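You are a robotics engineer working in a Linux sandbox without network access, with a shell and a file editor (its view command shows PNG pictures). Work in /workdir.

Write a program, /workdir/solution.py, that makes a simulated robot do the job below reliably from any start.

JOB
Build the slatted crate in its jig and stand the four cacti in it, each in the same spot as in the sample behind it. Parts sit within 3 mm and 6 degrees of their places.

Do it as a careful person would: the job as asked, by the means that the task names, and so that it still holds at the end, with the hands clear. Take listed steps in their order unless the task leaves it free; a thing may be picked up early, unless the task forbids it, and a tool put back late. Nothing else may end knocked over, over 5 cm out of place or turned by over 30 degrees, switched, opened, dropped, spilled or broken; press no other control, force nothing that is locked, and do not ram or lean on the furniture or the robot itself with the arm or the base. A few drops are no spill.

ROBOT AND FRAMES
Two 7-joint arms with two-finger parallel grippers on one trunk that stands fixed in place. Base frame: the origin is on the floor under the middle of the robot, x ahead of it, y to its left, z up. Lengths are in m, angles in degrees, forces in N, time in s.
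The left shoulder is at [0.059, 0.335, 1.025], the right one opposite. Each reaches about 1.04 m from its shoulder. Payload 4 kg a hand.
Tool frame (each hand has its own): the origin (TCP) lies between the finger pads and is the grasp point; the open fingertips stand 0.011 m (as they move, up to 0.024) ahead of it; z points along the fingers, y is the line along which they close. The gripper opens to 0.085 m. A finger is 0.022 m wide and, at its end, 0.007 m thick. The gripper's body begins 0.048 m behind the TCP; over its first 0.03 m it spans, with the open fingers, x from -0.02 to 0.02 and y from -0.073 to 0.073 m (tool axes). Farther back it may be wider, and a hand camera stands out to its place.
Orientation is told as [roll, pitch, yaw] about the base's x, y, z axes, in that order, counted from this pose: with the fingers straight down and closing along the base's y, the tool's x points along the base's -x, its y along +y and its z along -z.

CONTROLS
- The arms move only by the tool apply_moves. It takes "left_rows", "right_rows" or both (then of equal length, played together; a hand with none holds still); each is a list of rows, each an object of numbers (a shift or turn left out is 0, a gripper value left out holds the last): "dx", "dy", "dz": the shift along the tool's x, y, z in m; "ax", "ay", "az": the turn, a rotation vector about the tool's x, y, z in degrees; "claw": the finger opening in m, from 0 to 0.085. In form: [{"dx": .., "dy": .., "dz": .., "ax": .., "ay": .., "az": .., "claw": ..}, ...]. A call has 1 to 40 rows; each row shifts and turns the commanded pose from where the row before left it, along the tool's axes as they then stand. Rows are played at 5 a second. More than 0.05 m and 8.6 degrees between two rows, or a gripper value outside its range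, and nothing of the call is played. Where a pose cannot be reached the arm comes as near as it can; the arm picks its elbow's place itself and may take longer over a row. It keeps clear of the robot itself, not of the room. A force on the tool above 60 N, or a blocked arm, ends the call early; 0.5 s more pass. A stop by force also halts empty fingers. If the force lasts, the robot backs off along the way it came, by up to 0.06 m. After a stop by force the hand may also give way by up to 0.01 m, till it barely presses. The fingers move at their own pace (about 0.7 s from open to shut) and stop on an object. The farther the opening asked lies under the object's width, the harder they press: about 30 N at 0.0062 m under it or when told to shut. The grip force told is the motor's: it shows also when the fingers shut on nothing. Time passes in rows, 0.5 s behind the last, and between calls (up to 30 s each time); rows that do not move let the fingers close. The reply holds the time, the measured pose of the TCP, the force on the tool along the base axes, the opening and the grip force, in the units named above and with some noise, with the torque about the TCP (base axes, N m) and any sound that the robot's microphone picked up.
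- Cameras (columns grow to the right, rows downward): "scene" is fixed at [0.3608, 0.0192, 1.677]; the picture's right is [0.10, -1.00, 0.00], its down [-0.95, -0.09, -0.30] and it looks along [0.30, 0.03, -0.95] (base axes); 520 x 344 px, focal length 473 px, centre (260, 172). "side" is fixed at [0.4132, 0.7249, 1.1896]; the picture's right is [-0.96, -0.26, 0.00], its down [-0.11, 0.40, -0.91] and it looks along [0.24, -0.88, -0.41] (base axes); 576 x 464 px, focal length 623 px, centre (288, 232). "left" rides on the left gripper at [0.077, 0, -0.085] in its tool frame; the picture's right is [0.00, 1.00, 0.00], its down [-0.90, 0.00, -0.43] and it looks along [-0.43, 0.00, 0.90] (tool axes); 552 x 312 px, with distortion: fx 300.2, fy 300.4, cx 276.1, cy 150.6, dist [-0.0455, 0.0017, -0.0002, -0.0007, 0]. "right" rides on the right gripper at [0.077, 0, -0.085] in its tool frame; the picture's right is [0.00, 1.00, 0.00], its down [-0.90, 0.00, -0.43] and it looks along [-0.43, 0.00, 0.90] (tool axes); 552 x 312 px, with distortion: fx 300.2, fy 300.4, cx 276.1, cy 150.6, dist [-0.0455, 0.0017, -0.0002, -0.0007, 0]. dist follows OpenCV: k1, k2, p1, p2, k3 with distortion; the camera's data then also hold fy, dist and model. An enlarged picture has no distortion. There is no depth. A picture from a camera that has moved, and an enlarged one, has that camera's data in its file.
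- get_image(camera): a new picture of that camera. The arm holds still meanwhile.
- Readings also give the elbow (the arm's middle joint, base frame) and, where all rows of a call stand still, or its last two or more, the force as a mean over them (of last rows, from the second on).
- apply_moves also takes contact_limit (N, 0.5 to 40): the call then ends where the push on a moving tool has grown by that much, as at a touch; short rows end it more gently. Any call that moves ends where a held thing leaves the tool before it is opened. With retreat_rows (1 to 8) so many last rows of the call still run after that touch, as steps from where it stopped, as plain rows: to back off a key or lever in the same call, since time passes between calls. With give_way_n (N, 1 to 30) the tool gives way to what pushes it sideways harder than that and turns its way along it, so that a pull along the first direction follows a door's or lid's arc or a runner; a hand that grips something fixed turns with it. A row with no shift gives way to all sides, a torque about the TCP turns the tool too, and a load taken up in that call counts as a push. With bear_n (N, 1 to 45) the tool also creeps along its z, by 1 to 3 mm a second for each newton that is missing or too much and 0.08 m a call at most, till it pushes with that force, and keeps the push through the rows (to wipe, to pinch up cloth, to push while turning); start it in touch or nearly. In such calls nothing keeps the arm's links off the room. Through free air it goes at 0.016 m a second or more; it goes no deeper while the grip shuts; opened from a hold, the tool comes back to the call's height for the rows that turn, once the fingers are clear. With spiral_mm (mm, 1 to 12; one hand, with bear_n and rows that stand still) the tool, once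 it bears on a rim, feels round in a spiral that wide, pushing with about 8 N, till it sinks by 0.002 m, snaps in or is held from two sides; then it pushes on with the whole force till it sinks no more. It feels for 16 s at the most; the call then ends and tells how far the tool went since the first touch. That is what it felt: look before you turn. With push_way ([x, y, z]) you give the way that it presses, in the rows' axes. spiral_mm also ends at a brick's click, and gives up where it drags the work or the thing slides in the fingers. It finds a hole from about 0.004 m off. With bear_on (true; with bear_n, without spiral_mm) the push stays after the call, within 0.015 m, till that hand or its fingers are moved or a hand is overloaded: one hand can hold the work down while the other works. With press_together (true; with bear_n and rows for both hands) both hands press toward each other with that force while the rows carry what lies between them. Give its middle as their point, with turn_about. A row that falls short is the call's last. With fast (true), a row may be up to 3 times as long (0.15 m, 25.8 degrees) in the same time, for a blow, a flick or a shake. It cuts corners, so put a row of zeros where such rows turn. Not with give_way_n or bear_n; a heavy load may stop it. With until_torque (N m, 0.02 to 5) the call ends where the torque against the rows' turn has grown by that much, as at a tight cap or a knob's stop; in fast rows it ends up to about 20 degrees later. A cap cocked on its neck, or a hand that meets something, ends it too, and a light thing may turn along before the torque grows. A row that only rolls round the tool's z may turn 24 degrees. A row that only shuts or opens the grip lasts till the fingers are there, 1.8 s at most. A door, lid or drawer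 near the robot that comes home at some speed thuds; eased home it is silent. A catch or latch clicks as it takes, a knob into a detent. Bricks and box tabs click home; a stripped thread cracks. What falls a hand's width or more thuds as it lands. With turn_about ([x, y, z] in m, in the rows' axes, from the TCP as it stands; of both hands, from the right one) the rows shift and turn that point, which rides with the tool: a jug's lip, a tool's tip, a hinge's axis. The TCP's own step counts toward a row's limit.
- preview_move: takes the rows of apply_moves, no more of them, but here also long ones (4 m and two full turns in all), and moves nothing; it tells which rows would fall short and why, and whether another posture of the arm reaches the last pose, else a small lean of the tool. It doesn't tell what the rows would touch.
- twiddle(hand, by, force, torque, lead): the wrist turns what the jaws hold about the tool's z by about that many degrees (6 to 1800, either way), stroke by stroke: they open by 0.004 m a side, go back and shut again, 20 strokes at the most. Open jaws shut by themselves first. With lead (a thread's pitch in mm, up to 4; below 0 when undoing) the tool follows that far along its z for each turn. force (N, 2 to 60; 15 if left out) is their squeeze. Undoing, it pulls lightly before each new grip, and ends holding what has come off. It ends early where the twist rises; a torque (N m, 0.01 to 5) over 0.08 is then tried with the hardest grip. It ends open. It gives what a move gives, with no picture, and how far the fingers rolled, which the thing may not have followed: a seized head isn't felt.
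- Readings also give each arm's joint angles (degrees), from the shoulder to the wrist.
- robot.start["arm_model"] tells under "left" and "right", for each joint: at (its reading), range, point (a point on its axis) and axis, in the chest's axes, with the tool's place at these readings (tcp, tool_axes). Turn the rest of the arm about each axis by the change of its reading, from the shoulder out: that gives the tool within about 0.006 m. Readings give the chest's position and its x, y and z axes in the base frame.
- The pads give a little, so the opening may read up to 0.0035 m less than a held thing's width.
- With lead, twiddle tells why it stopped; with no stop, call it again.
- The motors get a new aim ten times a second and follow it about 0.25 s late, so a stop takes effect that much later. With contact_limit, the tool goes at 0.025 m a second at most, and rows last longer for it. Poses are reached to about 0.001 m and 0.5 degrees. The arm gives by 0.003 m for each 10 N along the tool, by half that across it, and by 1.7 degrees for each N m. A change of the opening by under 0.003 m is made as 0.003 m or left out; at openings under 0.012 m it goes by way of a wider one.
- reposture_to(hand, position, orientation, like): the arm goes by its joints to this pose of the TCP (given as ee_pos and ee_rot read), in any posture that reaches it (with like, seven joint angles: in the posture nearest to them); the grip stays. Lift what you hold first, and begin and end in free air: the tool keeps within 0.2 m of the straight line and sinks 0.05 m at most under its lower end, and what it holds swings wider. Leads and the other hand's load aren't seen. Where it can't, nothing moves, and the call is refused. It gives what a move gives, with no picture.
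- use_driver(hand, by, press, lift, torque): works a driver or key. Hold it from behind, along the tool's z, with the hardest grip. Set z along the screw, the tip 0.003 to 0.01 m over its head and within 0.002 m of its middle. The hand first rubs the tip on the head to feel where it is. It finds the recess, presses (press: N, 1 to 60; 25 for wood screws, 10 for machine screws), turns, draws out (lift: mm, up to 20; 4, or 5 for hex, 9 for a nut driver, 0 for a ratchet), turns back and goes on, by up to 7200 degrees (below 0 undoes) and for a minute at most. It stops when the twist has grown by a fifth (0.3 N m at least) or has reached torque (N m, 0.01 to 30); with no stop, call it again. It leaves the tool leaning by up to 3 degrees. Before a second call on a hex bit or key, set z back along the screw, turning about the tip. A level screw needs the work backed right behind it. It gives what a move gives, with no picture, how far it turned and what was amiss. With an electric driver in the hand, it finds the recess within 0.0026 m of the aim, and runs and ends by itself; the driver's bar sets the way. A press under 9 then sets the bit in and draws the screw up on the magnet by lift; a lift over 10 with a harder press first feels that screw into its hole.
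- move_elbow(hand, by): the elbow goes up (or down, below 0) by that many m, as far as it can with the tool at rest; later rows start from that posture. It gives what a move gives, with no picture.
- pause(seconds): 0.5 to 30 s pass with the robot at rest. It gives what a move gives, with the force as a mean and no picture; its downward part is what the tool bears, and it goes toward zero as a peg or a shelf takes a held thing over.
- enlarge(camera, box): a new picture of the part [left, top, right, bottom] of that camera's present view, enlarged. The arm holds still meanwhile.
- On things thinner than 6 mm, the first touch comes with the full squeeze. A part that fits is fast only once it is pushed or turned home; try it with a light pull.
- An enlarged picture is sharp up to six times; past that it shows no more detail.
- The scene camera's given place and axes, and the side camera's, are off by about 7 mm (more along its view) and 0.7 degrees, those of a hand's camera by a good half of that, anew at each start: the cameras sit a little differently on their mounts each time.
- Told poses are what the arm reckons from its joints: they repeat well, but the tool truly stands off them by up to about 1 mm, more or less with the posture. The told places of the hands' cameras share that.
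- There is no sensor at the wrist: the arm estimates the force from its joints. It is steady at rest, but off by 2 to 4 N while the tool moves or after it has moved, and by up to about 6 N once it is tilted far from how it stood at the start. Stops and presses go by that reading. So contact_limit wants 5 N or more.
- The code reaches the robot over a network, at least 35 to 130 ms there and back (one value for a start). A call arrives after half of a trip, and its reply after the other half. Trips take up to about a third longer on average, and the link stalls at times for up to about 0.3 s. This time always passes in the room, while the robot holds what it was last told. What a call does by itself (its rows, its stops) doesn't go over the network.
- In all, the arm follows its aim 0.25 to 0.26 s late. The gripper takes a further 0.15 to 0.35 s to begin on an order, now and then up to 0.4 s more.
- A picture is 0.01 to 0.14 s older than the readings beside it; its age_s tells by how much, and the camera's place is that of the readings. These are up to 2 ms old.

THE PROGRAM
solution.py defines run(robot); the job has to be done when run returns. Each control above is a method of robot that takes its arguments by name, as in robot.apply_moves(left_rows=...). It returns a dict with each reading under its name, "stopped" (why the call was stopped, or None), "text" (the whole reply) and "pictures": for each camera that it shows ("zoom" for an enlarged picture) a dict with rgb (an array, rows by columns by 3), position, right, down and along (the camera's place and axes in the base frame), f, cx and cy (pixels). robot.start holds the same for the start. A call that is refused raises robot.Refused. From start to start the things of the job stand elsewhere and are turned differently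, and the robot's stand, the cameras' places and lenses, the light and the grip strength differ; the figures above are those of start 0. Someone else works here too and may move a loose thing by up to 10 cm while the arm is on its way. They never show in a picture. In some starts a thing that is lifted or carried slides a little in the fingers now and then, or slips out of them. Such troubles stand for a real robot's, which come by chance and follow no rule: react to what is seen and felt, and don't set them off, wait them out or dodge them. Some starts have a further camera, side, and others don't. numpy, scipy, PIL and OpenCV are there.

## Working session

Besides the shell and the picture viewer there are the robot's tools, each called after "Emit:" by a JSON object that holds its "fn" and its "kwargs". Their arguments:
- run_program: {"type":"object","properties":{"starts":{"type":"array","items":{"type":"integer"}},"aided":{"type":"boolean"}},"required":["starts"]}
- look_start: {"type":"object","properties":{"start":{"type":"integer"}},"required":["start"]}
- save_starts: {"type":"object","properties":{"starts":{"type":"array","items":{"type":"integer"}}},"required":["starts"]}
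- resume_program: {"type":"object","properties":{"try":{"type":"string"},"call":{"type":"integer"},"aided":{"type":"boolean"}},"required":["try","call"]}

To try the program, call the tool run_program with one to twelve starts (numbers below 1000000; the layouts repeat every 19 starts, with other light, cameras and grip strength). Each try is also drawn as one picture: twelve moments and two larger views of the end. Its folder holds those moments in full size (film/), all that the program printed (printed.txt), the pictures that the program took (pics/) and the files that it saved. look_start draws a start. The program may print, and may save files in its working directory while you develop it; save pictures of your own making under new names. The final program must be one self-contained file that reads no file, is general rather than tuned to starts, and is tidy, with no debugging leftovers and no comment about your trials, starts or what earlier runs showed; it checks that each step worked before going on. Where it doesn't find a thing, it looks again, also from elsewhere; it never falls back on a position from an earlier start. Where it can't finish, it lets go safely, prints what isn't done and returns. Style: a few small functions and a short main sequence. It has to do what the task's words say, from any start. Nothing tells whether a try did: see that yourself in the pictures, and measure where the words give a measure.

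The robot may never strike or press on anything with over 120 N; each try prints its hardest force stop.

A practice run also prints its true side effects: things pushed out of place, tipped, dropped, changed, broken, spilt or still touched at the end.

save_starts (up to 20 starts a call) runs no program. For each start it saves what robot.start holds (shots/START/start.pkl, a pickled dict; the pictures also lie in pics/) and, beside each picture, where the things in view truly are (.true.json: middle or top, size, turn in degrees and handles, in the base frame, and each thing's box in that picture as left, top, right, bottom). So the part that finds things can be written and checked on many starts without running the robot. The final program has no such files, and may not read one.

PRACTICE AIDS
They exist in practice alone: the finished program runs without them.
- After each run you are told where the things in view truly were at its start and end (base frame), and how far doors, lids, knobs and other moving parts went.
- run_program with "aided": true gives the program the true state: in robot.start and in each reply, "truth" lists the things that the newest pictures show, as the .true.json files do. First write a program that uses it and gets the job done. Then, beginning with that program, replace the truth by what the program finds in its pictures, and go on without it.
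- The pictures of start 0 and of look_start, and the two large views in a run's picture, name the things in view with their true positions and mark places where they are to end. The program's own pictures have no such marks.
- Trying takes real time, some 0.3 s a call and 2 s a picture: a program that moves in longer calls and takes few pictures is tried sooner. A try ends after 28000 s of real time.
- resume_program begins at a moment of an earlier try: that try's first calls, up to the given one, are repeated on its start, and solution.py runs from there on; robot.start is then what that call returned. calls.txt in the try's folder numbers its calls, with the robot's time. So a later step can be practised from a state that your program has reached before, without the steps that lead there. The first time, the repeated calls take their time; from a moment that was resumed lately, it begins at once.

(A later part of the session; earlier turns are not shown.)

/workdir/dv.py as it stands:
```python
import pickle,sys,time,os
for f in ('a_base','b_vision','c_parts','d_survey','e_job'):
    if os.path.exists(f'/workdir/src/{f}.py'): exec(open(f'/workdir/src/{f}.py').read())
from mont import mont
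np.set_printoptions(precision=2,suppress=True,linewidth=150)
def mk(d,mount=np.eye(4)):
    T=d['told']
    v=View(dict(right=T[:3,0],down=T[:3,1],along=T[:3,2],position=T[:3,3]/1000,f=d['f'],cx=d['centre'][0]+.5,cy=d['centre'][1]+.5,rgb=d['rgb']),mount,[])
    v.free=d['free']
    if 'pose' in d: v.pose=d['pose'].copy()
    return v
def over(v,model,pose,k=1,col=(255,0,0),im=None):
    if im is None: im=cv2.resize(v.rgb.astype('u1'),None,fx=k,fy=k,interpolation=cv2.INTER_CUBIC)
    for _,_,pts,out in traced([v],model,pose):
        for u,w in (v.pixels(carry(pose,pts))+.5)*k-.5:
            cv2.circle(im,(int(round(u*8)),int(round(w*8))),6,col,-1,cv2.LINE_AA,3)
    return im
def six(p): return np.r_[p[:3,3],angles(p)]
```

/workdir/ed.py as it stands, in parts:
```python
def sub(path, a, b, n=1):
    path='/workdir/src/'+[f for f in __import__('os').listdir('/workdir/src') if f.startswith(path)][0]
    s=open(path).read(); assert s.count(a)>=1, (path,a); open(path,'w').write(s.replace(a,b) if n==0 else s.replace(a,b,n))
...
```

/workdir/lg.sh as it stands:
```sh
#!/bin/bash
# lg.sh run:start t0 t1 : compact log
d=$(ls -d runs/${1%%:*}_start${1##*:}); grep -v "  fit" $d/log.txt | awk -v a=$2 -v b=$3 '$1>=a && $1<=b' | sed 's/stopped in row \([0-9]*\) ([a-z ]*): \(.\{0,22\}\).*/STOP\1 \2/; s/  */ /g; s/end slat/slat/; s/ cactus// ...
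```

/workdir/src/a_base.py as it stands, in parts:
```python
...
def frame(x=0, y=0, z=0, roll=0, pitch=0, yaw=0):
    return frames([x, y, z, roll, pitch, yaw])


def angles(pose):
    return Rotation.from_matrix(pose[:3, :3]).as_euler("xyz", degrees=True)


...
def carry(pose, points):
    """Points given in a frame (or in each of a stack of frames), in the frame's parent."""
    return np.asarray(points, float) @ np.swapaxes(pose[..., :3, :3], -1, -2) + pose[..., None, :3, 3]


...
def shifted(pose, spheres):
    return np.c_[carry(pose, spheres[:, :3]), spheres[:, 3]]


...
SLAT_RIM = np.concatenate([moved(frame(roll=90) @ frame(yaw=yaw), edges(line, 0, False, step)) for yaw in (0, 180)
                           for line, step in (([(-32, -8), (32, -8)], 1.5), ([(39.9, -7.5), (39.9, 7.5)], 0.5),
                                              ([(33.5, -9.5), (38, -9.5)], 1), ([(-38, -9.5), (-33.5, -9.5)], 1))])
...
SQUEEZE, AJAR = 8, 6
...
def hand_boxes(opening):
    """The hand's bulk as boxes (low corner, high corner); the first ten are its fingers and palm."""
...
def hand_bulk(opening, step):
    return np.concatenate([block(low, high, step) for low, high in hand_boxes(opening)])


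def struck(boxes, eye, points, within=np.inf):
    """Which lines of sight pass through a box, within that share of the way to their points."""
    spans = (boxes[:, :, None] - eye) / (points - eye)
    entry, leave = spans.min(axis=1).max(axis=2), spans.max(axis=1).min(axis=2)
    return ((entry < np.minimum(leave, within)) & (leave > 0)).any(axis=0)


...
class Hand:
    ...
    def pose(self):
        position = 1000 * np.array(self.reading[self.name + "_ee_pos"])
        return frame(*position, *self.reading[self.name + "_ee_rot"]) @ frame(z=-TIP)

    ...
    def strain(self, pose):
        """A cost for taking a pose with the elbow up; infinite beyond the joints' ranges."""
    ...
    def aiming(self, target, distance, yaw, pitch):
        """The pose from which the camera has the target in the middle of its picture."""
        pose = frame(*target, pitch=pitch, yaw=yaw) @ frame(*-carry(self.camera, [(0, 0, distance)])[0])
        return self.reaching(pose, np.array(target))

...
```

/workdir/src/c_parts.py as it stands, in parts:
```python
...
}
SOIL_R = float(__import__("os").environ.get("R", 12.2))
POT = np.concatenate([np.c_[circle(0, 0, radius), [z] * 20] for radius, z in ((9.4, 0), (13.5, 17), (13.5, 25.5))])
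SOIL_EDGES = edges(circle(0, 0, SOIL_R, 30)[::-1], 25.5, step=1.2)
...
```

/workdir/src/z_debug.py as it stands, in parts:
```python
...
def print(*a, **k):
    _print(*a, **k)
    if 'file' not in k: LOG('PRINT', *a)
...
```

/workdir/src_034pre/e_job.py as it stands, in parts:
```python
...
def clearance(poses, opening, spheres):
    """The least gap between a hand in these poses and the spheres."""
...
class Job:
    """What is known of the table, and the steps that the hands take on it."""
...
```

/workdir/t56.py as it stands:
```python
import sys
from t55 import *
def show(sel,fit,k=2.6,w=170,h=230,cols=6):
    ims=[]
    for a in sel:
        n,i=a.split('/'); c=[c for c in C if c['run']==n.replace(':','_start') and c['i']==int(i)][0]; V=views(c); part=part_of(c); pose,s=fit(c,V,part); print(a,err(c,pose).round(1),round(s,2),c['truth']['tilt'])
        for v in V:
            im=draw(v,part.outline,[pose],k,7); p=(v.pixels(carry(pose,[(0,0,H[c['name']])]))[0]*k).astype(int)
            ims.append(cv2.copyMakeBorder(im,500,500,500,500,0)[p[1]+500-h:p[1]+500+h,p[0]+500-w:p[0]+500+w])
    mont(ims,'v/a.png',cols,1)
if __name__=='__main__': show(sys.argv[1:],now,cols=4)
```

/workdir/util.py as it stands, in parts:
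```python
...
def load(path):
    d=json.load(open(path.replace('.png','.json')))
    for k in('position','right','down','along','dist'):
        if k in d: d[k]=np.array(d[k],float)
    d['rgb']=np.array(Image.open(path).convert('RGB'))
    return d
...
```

View /workdir/v/a.png

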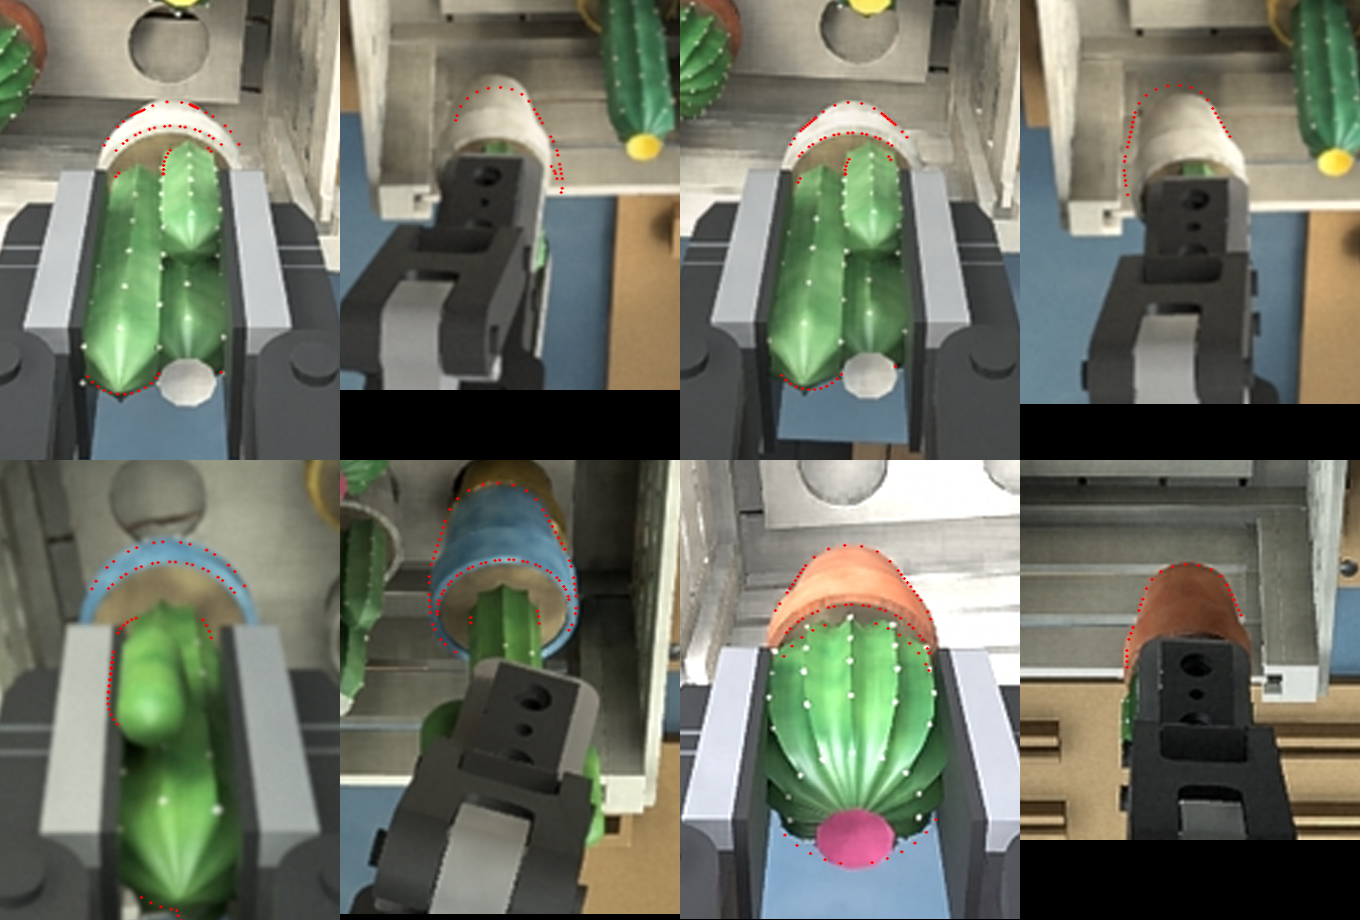

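```bash
cd /workdir && export OMP_NUM_THREADS=1; for r in 11.5; do R=$r python t55.py cluster,column,barrel,saguaro 1 | grep -v old\ [0-9]; done; time python t55.py "end slat" 1 | cut -c1-120 | awk 'NR<=3 || NR%2==0' | head -50
```

```text
cluster new 41 med [0.2 0.5 1.2 0.9] 68% [0.8 0.6 0.8 1.3] 95% [2.1 1.1 2.4 3. ]
   score [0.59 0.72 0.83]
     028_start11 169 [-1.9  0.5 -0.9  4.2] 0.69 tilt 1 old [-0.2 -0.7 -3.1 -0.6]
column new 21 med [-0.4  0.2  1.5  0.7] 68% [0.5 0.6 1.1 1. ] 95% [1.3 1.2 2.7 1.7]
   score [0.77 0.82 0.88]
barrel new 17 med [-0.7  0.3  1.1  0.3] 68% [0.8 0.7 0.5 0.7] 95% [1.6 1.1 1.3 2.4]
   score [0.8  0.85 0.88]
saguaro new 34 med [ 0.1  0.3 -0.5  0.7] 68% [0.7 0.6 0.7 1.3] 95% [1.5 1.2 1.3 2.8]
   score [0.58 0.62 0.69]
end slat old 272 med [-0.3  0.2  0.5  0.3] 68% [1.1 0.8 0.9 1.2] 95% [4.9 1.8 2.4 3.8]
end slat new 272 med [-0.3  0.2  0.5  0.4] 68% [1.1 0.8 1.  1.3] 95% [4.8 1.6 2.1 4. ]
   score [0.37 0.58 0.76]
     027_start10 111 [ 6.   0.2  1.6 -1.4] 0.73 tilt 3 old [ 6.   0.2  1.6 -1.3]
     027_start16 42 [ 4.2  1.4 -0.7  2. ] 0.79 tilt 0 old [ 4.2  1.4 -0.7  2. ]
     027_start16 52 [4.2 1.  0.2 0.3] 0.81 tilt 2 old [ 4.2  1.4 -0.2  0.3]
     027_start16 62 [4.8 0.6 0.6 0. ] 0.84 tilt 1 old [ 4.9  1.2 -0.1  0.1]
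     027_start16 72 [ 4.1 -0.1  0.6  1.6] 0.72 tilt 0 old [4.2 0.3 0.8 0.3]
     027_start16 82 [ 4.6  0.2 -0.4  2.2] 0.74 tilt 0 old [ 4.7  1.1 -1.3  2.2]
     027_start16 92 [ 4.   0.2 -0.4  2.4] 0.85 tilt 1 old [ 4.   0.1 -0.4  2.4]
     027_start16 102 [ 4.5 -0.2 -0.1  0.7] 0.74 tilt 1 old [ 4.5 -0.7  0.4  0.9]
     027_start16 112 [4.1 0.3 0.2 1. ] 0.76 tilt 0 old [ 4.1  0.6 -0.5  1.8]
     027_start16 122 [ 4.   0.3 -0.1 -0.7] 0.82 tilt 1 old [ 4.   0.3  0.2 -0.2]
     028_start12 30 [ 0.5  0.5 -0.7  4.5] 0.50 tilt 0 old [ 0.5  0.6 -0.8  4.5]
     028_start13 115 [-0.6  0.6  2.6  4.3] 0.78 tilt 1 old [-0.6  0.8  2.3  4. ]
     028_start13 130 [ -1.3   1.2   6.3 -10.6] 0.79 tilt 11 old [ -1.1   1.5   6.7 -10.2]
     028_start15 189 [-3.6 -0.9  1.8  1. ] 0.64 tilt 6 old [-3.6 -0.3  1.1  1. ]
     033_start22 124 [  2.8   0.2  -5.4 -15.7] 0.71 tilt 28 old [  2.3   0.3  -5.8 -16.4]
     033_start22 135 [19.   0.3 -1.3  0.3] 0.49 tilt 0 old [18.8  0.4  0.6  1.3]
     033_start22 145 [16.   0.1 -0.9 -0.7] 0.48 tilt 5 old [16.   0.1 -0.9 -0.7]
     033_start22 155 [10.6  0.4 -4.   6.9] 0.47 tilt 6 old [10.8  0.4 -4.   6.9]
     033_start24 109 [-2.6 -0.3 -0.5  5.3] 0.64 tilt 2 old [-2.5 -0.3 -0.3  5.6]
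     033_start24 159 [-1.4 -0.2 -3.1 -6.8] 0.66 tilt 9 old [-1.4 -0.2 -3.1 -6.7]
real	0m47.709s
user	1m25.608s
sys	0m8.460s
```

```bash
cd /workdir && python - <<'E'
from ed import *
sub('c','SOIL_R = float(__import__("os").environ.get("R", 12.2))\n','')
sub('c','SOIL_R','11.6')
E
grep -n "SOIL" src/c_parts.py; export OMP_NUM_THREADS=1; cat > t57.py <<'E'
from t56 import *
show(sys.argv[1:],now,k=2.6,w=200,h=150,cols=4)
E
python t57.py 027:16/62 028:13/130 033:22/124 033:22/135 033:24/109 033:24/159 028:12/30 027:10/111
```

```text
33:SOIL_EDGES = edges(circle(0, 0, 11.6, 30)[::-1], 25.5, step=1.2)
68:        near = SOIL_EDGES[lit & (SOIL_EDGES[:, 0, :2] @ eye[:2] > 0)]
027:16/62 [4.8 0.6 0.6 0. ] 0.84 1
028:13/130 [ -1.3   1.2   6.3 -10.6] 0.79 11
033:22/124 [  2.8   0.2  -5.4 -15.7] 0.71 28
033:22/135 [19.   0.3 -1.3  0.3] 0.49 0
033:24/109 [-2.6 -0.3 -0.5  5.3] 0.64 2
033:24/159 [-1.4 -0.2 -3.1 -6.8] 0.66 9
028:12/30 [ 0.5  0.5 -0.7  4.5] 0.5 0
027:10/111 [ 6.   0.2  1.6 -1.4] 0.73 3
(1600, 1200) [(400, 300), (400, 300), (400, 300), (400, 300), (400, 300), (400, 300)]
```

View /workdir/v/a.png

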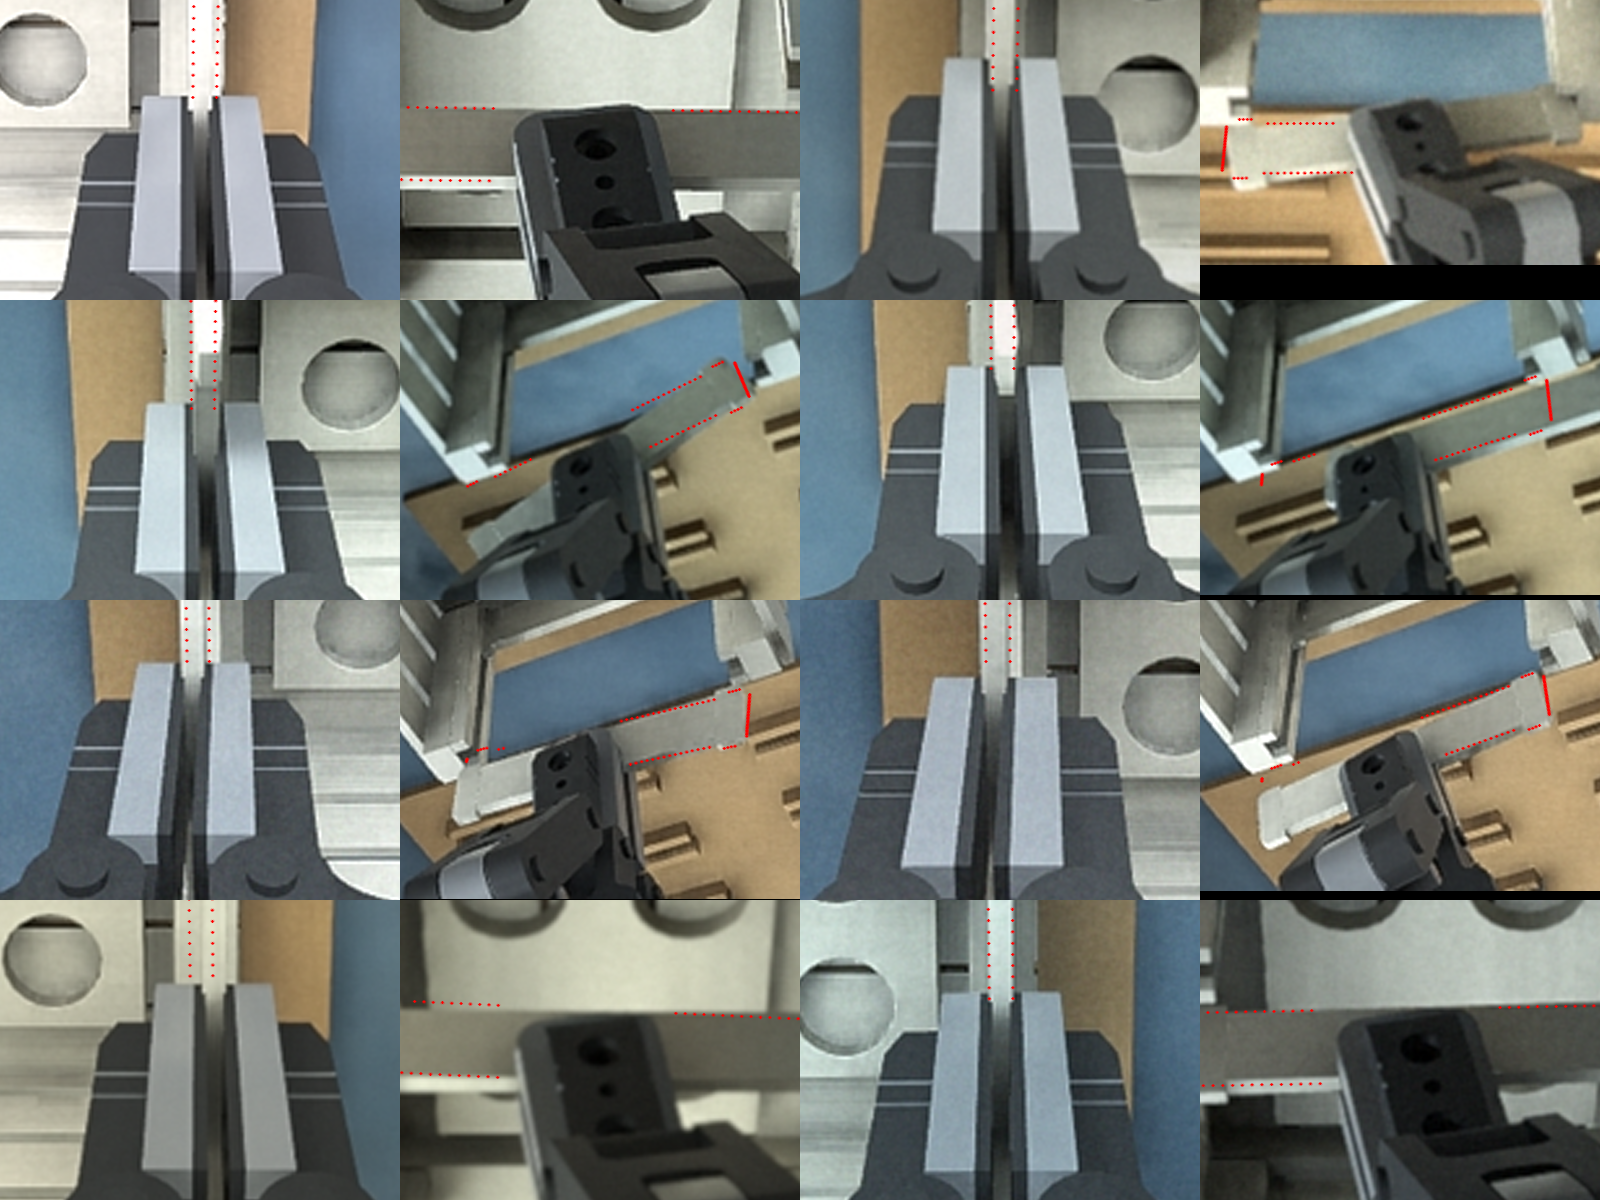

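```bash
cd /workdir && export OMP_NUM_THREADS=1; cat > t57.py <<'E'
from t56 import *
show(sys.argv[1:],now,k=1.5,w=260,h=200,cols=4)
E
python t57.py 027:16/62 027:10/111 028:12/30 028:15/189; grep -h "plan end slat" runs/033_start2[1245]/log.txt | cut -c1-120 | awk '{$1=""; print}' | head -30
```

```text
027:16/62 [4.8 0.6 0.6 0. ] 0.84 1
027:10/111 [ 6.   0.2  1.6 -1.4] 0.73 3
028:12/30 [ 0.5  0.5 -0.7  4.5] 0.5 0
028:15/189 [-3.6 -0.9  1.8  1. ] 0.64 6
(2080, 800) [(520, 400), (520, 400), (520, 400), (520, 400), (520, 400), (520, 400)]
 plan end slat 0.5 left [ -0. 12. 179.8] [ 0. 12. 179.9] 3 [677.4 -48.5 757.4] 0.1s
 plan end slat None 0.0s
 plan end slat 0.0 left [ -0. 6. 179.8] [ 0. 6. 179.9] 3 [677.6 67.5 757.4] 0.0s
 plan end slat 0.0 left [ -0. 6. 179.8] [ 0. 6. 179.9] 3 [677.6 67.5 757.4] 0.0s
 plan end slat 0.5 left [ -0. 12. 179.8] [ 0. 12. 179.9] 3 [677.4 -48.5 776.4] 0.1s
 plan end slat 0.0 left [ -0. 6. 179.8] [ 0. 6. 179.9] 3 [677.6 67.5 776.4] 0.0s
 plan end slat 0.5 left [ -0. 12. 179.8] [ 0. 12. 179.9] 3 [677.4 -48.5 795.4] 0.0s
 plan end slat 0.0 left [ -0. 6. 179.8] [ 0. 6. 179.9] 3 [677.6 67.5 795.4] 0.0s
 plan end slat 0.7 left [ 0. 6. 179.5] [ 0. 6. 180.] 3 [678.9 1.4 757.3] 0.1s
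 plan end slat 0.7 left [ 0. 6. 179.8] [ 0. 6. 180.] 3 [678.9 1.4 757.3] 0.1s
 plan end slat 0.0 left [ 0. 6. 179.5] [ 0. 6. 180.] 3 [679. 117.4 757.3] 0.0s
 plan end slat 0.0 left [ 0. 6. 180.] [ 0. 6. 180.] 3 [679. 117.4 757.3] 0.1s
 plan end slat 0.1 left [ 0. 6. 179.5] [ 0. 6. 180.] 3 [678.9 1.4 776.3] 0.0s
 plan end slat 0.0 left [ 0. 6. 179.5] [ 0. 6. 180.] 3 [679. 117.4 776.3] 0.0s
 plan end slat 0.0 left [ 0. 6. 179.5] [ 0. 6. 180.] 3 [679. 117.4 776.3] 0.0s
 plan end slat 0.1 left [ 0. 6. 179.5] [ 0. 6. 180.] 3 [678.9 1.4 795.3] 0.0s
 plan end slat 0.0 left [ 0. 6. 179.5] [ 0. 6. 180.] 3 [679. 117.4 795.3] 0.0s
 plan end slat None 0.0s
 plan end slat 0.1 left [ -0. 6. 179.9] [ -0. 6. 179.9] 3 [677.7 1.6 757.4] 0.0s
 plan end slat 0.1 left [ -0. 6. 179.9] [ -0. 6. 179.9] 3 [677.7 1.6 757.4] 0.0s
 plan end slat 0.0 left [ -0. 6. 179.9] [ -0. 6. 179.9] 3 [677.9 117.6 757.4] 0.0s
 plan end slat 0.1 left [ -0. 6. 179.9] [ -0. 6. 179.9] 3 [677.7 1.6 776.4] 0.0s
 plan end slat 0.0 left [ -0. 6. 179.9] [ -0. 6. 179.9] 3 [677.9 117.6 776.4] 0.0s
 plan end slat 0.1 left [ -0. 6. 179.9] [ -0. 6. 179.9] 3 [677.7 1.6 795.4] 0.0s
 plan end slat 0.0 left [ -0. 6. 179.9] [ -0. 6. 179.9] 3 [677.9 117.6 795.4] 0.0s
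 plan end slat 0.3 right [ 0. 9. -180.] [ 0. 9. -180.1] 3 [677.9 -98.4 757.4] 0.1s
 plan end slat 0.2 left [ 0. 6. 180.] [ 0. 6. 179.9] 3 [678. 17.6 757.4] 0.0s
 plan end slat 0.7 right [ 0. 15. -180.] [ 0. 15. -180.1] 3 [677.9 -98.4 776.4] 0.1s
 plan end slat 0.0 left [ 0. 6. 180.] [ 0. 6. 179.9] 3 [678. 17.6 776.4] 0.1s
 plan end slat 1.3 left [ 0. 15. 180.] [ 0. 15. 179.9] 3 [677.9 -98.4 795.4] 0.1s
```

View /workdir/v/a.png

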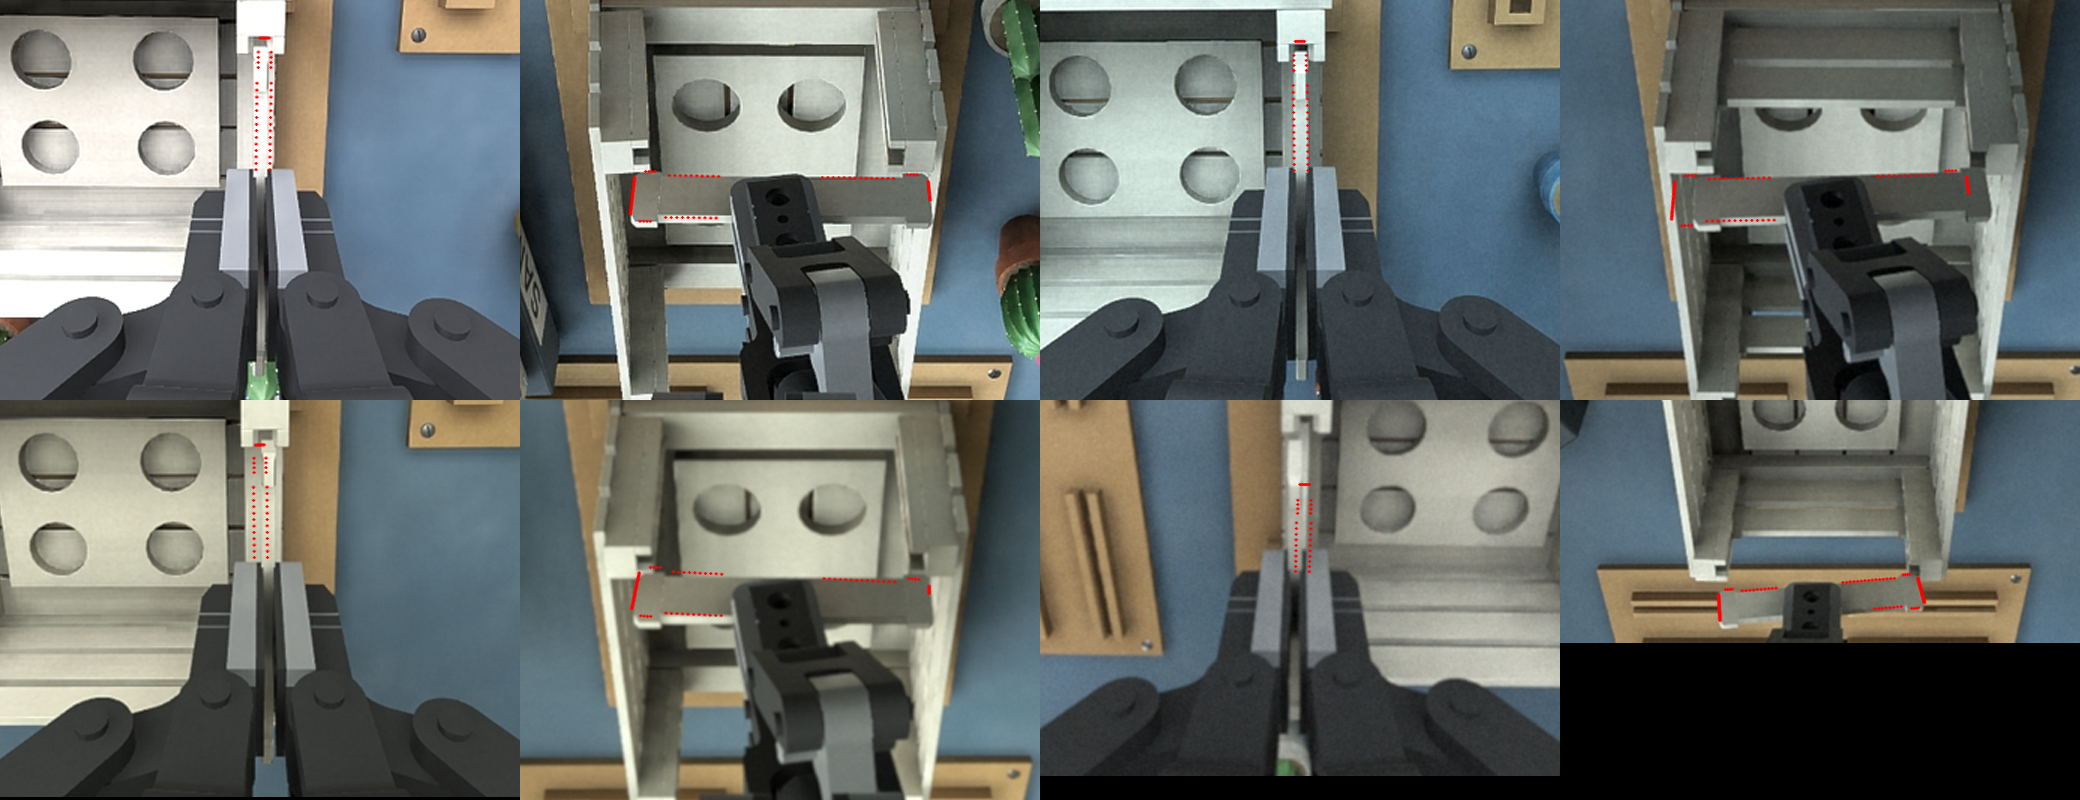

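```bash
cd /workdir && export OMP_NUM_THREADS=1; ./lg.sh 027:16 0 2000 xxxxx | grep -E "L(4[0-2]|5[0-2]|6[0-2]|13[0-9]|14[0-2]) " | cut -c1-150; grep END runs/027_start16/log.txt | cut -c1-250; head -30 t44.py
cat > t58.py <<'E'
from dv import *
class R: start=pickle.load(open('shots/0/start.pkl','rb'))
job=Job(R); L,Rt=job.hands
def hid(hand,pose,watcher,wp,pts):
    eye=carry(inv(pose)@wp,[watcher.camera[:3,3]])[0]
    return struck(hand_boxes(3)[:10]+[[-1.5],[1.5]],eye,carry(inv(pose),pts),1).mean()
for hand,y,p in ((L,118,6),(L,68,6),(L,2,6),(L,-48,12),(L,-98,15),(Rt,-98,9),(Rt,-148,6)):
    slat=frame(678,y,823); pose=slat@frame(z=25,yaw=180,pitch=p)@frame(z=-25); w=hand.other; t=slat[:3,3]+[0,0,20]
    body=shifted(pose,hand_bulk(3,25)); pts=carry(slat@frame(roll=0),SLAT_RIM[:,0]); rows=[]
    for yaw in (0,20,270,295):
        for pitch in (-22,-32,-42):
            for d in (340,390,450):
                wp=w.aiming(t,d,yaw*w.side,pitch); c=max(35-clearance([wp],AJAR,body),0); st=w.strain(wp)
                cost=st/4+c+norm(wp[:3,3]-t)/200-2*abs(wp[:3,0]@pose[:3,1])
                rows.append((cost,yaw,pitch,d,st,c,hid(hand,pose,w,wp,pts),wp[2,3],angles(wp)[1]))
    print(hand.name,y)
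    for r in sorted(rows)[:7]: print('   ',np.array(r))
E
python t58.py
```

```text
 333 L40 sight [223] marks d [0.7 0.2 0 0 0 0.2] 0.56 
 333 L41 sight [224] marks d [-3.5 -1.8 0 0 0 -0.5] 0.45 
 333 L42 measure [223, 224] slat d [-5. -0.1 -0.3 0 -0.4 0 ] 0.78 [682.2 2.5 822.8 -0.1 0.3 -0.3] true [678. 1. 823.] top 832 yaw -90.0 tilt 0
 339 L50 sight [231] marks d [0.3 0.1 0 0 0 0.3] 0.54 
 339 L51 sight [232] marks d [-3.5 -1.9 0 0 0 -0.5] 0.51 
 339 L52 measure [231, 232] slat d [0.1 -0.4 1. 0 -1.9 0 ] 0.82 [678.2 1.4 824.9 -0.1 2. -0.2] true [674. 0 825.] top 835 yaw -90.0 tilt 2
 345 L60 sight [239] marks d [-0.7 0.1 0 0 0 0.4] 0.54 
 345 L61 sight [240] marks d [-3.7 -1.9 0 0 0 -0.4] 0.58 
 345 L62 measure [239, 240] slat d [0.8 -0.7 0.1 0 -0.9 0 ] 0.82 [676.9 2.2 824. 0 0.8 -0.2] true [672. 1. 824.] top 834 yaw -90.0 tilt 1
 388 L130 sight [295] marks d [-2. 0.1 0 0 0 0.3] 0.77 
 388 L131 sight [296] marks d [-1.2 -2.4 0 0 0 -0.6] 0.74 
 388 L132 measure [295, 296] slat d [0.3 -0.7 -0.5 0 -1.2 0 ] 0.83 [676.8 2.8 823.6 0 0.9 0.1] true [675. 2. 824.] top 833 yaw -90.0 tilt 0
 388 L133 measure [295, 296] slat d [0.2 -0.6 -0.9 0 7.4 0 ] 0.82 [676.7 2.8 823.3 0 2.3 0.1] true [675. 2. 824.] top 833 yaw -90.0 tilt 0
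 388 L134 measure [295, 296] slat d [1. -0.6 -2.9 0 -7.4 0 ] 0.69 [676.6 2.8 821.2 0 -2.8 0.1] true [675. 2. 824.] top 833 yaw -90.0 tilt 0
 389 L135 sight [298] marks d [-2.3 0 0 0 0 0.2] 0.77 
 389 L136 sight [299] marks d [-1.2 -2.5 0 0 0 -0.6] 0.74 
 389 L137 measure [298, 299] slat d [0.2 -0.6 -0.2 0 -0.9 0 ] 0.84 [676.5 2.7 823. -0.3 2.3 0.2] true [674. 2. 823.] top 833 yaw -90.0 tilt 1
 389 L138 measure [298, 299] slat d [0 -0.6 1.5 0 7.3 0 ] 0.74 [676.5 2.7 824.7 -0.3 4. 0.2] true [674. 2. 823.] top 833 yaw -90.0 tilt 1
 389 L139 measure [298, 299] slat d [0.5 -0.6 -2.1 0 -6.7 0 ] 0.68 [676.8 2.7 821.1 -0.3 -1.9 0.2] true [674. 2. 823.] top 833 yaw -90.0 tilt 1
 394 L140 sight [303] marks d [0.4 -0.1 0 0 0 0.2] 0.96 
 394 L141 sight [304] marks d [1.2 -2.5 0 0 0 -0.5] 0.91 
 394 L142 measure [303, 304] slat d [-0.5 -0.4 0.8 0 -0.5 0 ] 0.86 [674.8 2.5 824.3 0.2 0.5 -0.3] true [675. 1. 824.] top 834 yaw -90.0 tilt 0
# offline planning of the cacti for the 19 layouts, or for random ones
import sys,json,re
from rv import *
exec(open('src/z_debug.py').read().split('import copy')[1].split('_go_at =')[0].join(['import copy','']))
S=open('src/z_debug.py').read(); exec(S[S.index('def _restore'):S.index('_run = run')]); _CALL=0
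class Rb: pass
blob=pickle.load(open('runs/028_start15/rec.pkl','rb'))['states'][484]
Y0=[10,-90,10,60,-40,60,-40,-40,10,-40,10,-40,10,60,10,10,60,10,10]
def sample_of(s):
    for f in sorted(glob.glob(f'runs/*_start{s}/log.txt'))[::-1]:
        m=re.search(r'find_sample \[([^\]]*)\]',open(f).read())
        if m: return frames([float(v) for v in m.group(1).split()])
    return frame(865,Y0[s],770)
def layout(s):
    f=glob.glob(f'shots/{s}/pics/*scene.true.json')+glob.glob(f'shots/{s}/*scene.true.json')
    d=json.load(open(f[0])); d=d if isinstance(d,list) else d.get('things',d)
    return Y0[s],sample_of(s),{x['name'].split()[2]:frame(x['centre'][0]*1000,x['centre'][1]*1000,730,yaw=x['yaw']) for x in d if 'cactus' in x['name']}
def build(y0,sample,cacti):
    job=_restore(Rb(),blob); job.crate=frame(678,y0,748); job.sample=sample
    job.fixtures=[shifted(job.crate, JIG_BULK), shifted(frame(683, y0 + 185, TABLE), SLAT_RACK_BULK), shifted(frame(750.5, y0 - 195, TABLE), SIDE_RACK_BULK)]
    slots=[frame(750.5,y0-195,TABLE)@s for s in SIDE_SLOTS]+[frame(683,y0+185,TABLE)@s for s in SLAT_SLOTS]
    for p,s in zip(job.parts,slots): p.pose=p.slot=s; p.done=False
    for p in job.parts[8:]: p.pose=cacti[p.name.split()[0]] if cacti else None
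    return job
LOGS=[]
_ev=evidence
def evidence(views,pattern,places):
    if pattern is BARE_LOOK: return (places[:,0]>520)*1.0
    return _ev(views,pattern,places)
import dv; dv.evidence=evidence
left 118
    [ -0.64 270.   -32.   340.     0.     0.     0.23 975.   -32.  ]
    [  -0.63  295.    -22.    340.      0.      0.      0.55 1001.5   -22.  ]
    [  -0.49  270.    -22.    340.      1.25    0.      0.36 1001.5   -22.  ]
    [ -0.48 295.   -32.   340.     0.     0.     0.26 975.   -32.  ]
    [ -0.43 270.   -42.   340.     0.     0.     0.2  944.49 -42.  ]
    [  -0.39  270.    -32.    390.      0.      0.      0.23 1001.89  -32.  ]
    [  -0.38  295.    -22.    390.      0.      0.      0.54 1035.3   -22.  ]
left 68
    [  -0.69  270.    -22.    340.      0.46    0.      0.36 1001.5   -22.  ]
    [ -0.64 270.   -32.   340.     0.     0.     0.23 975.   -32.  ]
    [  -0.63  295.    -22.    340.      0.      0.      0.55 1001.5   -22.  ]
    [ -0.48 295.   -32.   340.     0.     0.     0.26 975.   -32.  ]
    [ -0.43 270.   -42.   340.     0.     0.     0.2  944.49 -42.  ]
    [  -0.39  270.    -32.    390.      0.      0.      0.23 1001.89  -32.  ]
    [  -0.38  295.    -22.    390.      0.      0.      0.54 1035.3   -22.  ]
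left 2
    [  -0.78  270.    -22.    340.      0.09    0.      0.36 1001.5   -22.  ]
    [ -0.64 270.   -32.   340.     0.     0.     0.23 975.   -32.  ]
    [  -0.63  295.    -22.    340.      0.      0.      0.55 1001.5   -22.  ]
    [ -0.48 295.   -32.   340.     0.     0.     0.26 975.   -32.  ]
    [ -0.43 270.   -42.   340.     0.     0.     0.2  944.49 -42.  ]
    [  -0.41  270.    -22.    390.      0.56    0.      0.34 1035.3   -22.  ]
    [  -0.39  270.    -32.    390.      0.      0.      0.23 1001.89  -32.  ]
left -48
    [  -0.79  270.    -22.    340.      0.03    0.      0.51 1001.5   -22.  ]
    [ -0.64 270.   -32.   340.     0.     0.     0.23 975.   -32.  ]
    [  -0.63  295.    -22.    340.      0.      0.      0.53 1001.5   -22.  ]
    [ -0.48 295.   -32.   340.     0.     0.     0.26 975.   -32.  ]
    [ -0.43 270.   -42.   340.     0.     0.     0.18 944.49 -42.  ]
    [  -0.42  270.    -22.    390.      0.51    0.      0.45 1035.3   -22.  ]
    [  -0.39  270.    -32.    390.      0.      0.      0.23 1001.89  -32.  ]
left -98
    [  -0.79  270.    -22.    340.      0.03    0.      0.53 1001.5   -22.  ]
    [ -0.64 270.   -32.   340.     0.     0.     0.24 975.   -32.  ]
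    [  -0.63  295.    -22.    340.      0.      0.      0.55 1001.5   -22.  ]
    [ -0.48 295.   -32.   340.     0.     0.     0.26 975.   -32.  ]
    [ -0.43 270.   -42.   340.     0.     0.     0.17 944.49 -42.  ]
    [  -0.38  270.    -22.    390.      0.67    0.      0.52 1035.3   -22.  ]
    [  -0.38  295.    -22.    390.      0.      0.      0.52 1035.3   -22.  ]
right -98
    [ -0.64 270.   -32.   340.     0.     0.     0.23 975.79 -32.  ]
    [  -0.63  270.    -22.    340.      0.67    0.      0.34 1002.37  -22.  ]
    [  -0.62  295.    -22.    340.      0.      0.      0.57 1002.37  -22.  ]
    [ -0.48 295.   -32.   340.     0.     0.     0.26 975.79 -32.  ]
    [ -0.43 270.   -42.   340.     0.     0.     0.18 945.18 -42.  ]
    [  -0.39  270.    -32.    390.      0.      0.      0.23 1002.68  -32.  ]
    [  -0.37  295.    -22.    390.      0.      0.      0.54 1036.17  -22.  ]
right -148
    [ -0.64 270.   -32.   340.     0.     0.     0.23 975.79 -32.  ]
    [  -0.62  295.    -22.    340.      0.      0.      0.57 1002.37  -22.  ]
    [ -0.48 295.   -32.   340.     0.     0.     0.26 975.79 -32.  ]
    [ -0.43 270.   -42.   340.     0.     0.     0.2  945.18 -42.  ]
    [  -0.39  270.    -32.    390.      0.      0.      0.23 1002.68  -32.  ]
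    [  -0.37  295.    -22.    390.      0.      0.      0.55 1036.17  -22.  ]
    [  -0.35  270.    -22.    340.      1.79    0.      0.36 1002.37  -22.  ]
```

```bash
cd /workdir && export OMP_NUM_THREADS=1; python - <<'E'
import pickle,numpy as np
rec=pickle.load(open('runs/027_start16/rec.pkl','rb'))['rec']
last=None
for i,R in enumerate(rec[:160]):
    s=[(x['name'][-6:],x['centre'],x['tilt']) for x in R['truth'] or [] if ('side' in x['name'] or 'floor' in x['name']) and 'sample' not in x['name']]
    if s!=last and i>15: print(i,s)
    last=s
E
./lg.sh 027:16 285 345 'sight\|measure' | cut -c1-150
```

```text
19 [('e side', [0.635, 0.06, 0.773], 0), ('e side', [0.722, 0.06, 0.802], 1), (' floor', [0.678, 0.06, 0.742], 0)]
24 [('e side', [0.634, 0.059, 0.773], 0), ('e side', [0.721, 0.06, 0.803], 2), (' floor', [0.678, 0.059, 0.742], 0)]
29 [('e side', [0.634, 0.059, 0.773], 0), ('e side', [0.722, 0.059, 0.802], 1), (' floor', [0.678, 0.059, 0.742], 0)]
34 [('e side', [0.634, 0.059, 0.773], 0), ('e side', [0.72, 0.059, 0.774], 5), (' floor', [0.679, 0.059, 0.742], 0)]
90 [('e side', [0.635, 0.059, 0.773], 0), ('e side', [0.72, 0.059, 0.774], 5), (' floor', [0.679, 0.059, 0.742], 0)]
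130 [('e side', [0.635, 0.059, 0.773], 0), ('e side', [0.721, 0.059, 0.774], 2), (' floor', [0.679, 0.059, 0.742], 0)]
140 [('e side', [0.635, 0.059, 0.773], 0), ('e side', [0.723, 0.059, 0.773], 0), (' floor', [0.679, 0.059, 0.742], 0)]
150 [('e side', [0.635, 0.059, 0.773], 0), ('e side', [0.722, 0.059, 0.773], 0), (' floor', [0.679, 0.059, 0.742], 0)]
155 [('e side', [0.635, 0.059, 0.773], 0), ('e side', [0.723, 0.059, 0.773], 0), (' floor', [0.679, 0.059, 0.742], 0)]
 287 #200 r 7 [728.4 51.7 811.2] F [1.2, 0.6, 1.7] w 2.8 g 36.0 
 289 #201 r 7 [729.2 51.1 808.4] F [-1.9, -0.5, 2.6] w 2.8 g 35.5 STOP8 the force on the tool 
 290 #202 r [729.1 51.1 808.2] F [-1.5, -1.1, 1.3] w 12.8 g 0.1 
 292 L36 judge [204, 205] side d [0.3 0.1 0.4 4.7 -0.3 -0.1] 0.80 [723.7 59.7 807.9 4.7 -0.3 -90.2] true [720. 59. 774.] top 809 yaw -90.0 tilt 5
 292 L37 inspect [204, 205] side d [-0.2 0.1 -0.1 0.1 0.1 0.1] 0.82 [627.4 60. 806.8 0.1 0.1 89.9] true [634. 59. 773.] top 807 yaw 90.0 tilt 0
 292 L38 inspect [204, 205] side d [0.3 0.1 0.4 4.7 -0.3 -0.1] 0.80 [723.7 59.7 807.9 4.7 -0.3 -90.2] true [720. 59. 774.] top 809 yaw -90.0 tilt 5
 292 state 205 slat
 292 plan slat 0.0 left [0 6. 180.2] [0 6. 179.8] 3 [677.8 1.9 757.4] 0.0s
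 308 L39 look_ov [211] slat d [-0.1 -0.6 0.3 0 0.1 -0.1] 0.98 [626.4 209.7 744.8 0 0.1 0.1] true [626. 209. 744.] top 754 yaw -90.0 tilt 0
 312 #213 l 8 [626.7 210.2 767.9] F [0.3, 1.3, 0.7] w 13.6 g 0.1 
 313 #214 l [626.7 209.8 767.9] F [0.0, 0.6, 0.1] w 2.8 g 35.5 
 338 #229 l 7 [674.7 0.4 839.4] F [-0.3, 1.4, -1.0] w 2.8 g 36.0 STOP6 the force on the tool 
 344 #237 l 7 [673.4 1.7 839.1] F [0.7, -0.7, -1.3] w 2.8 g 35.9 STOP5 the force on the tool 
```

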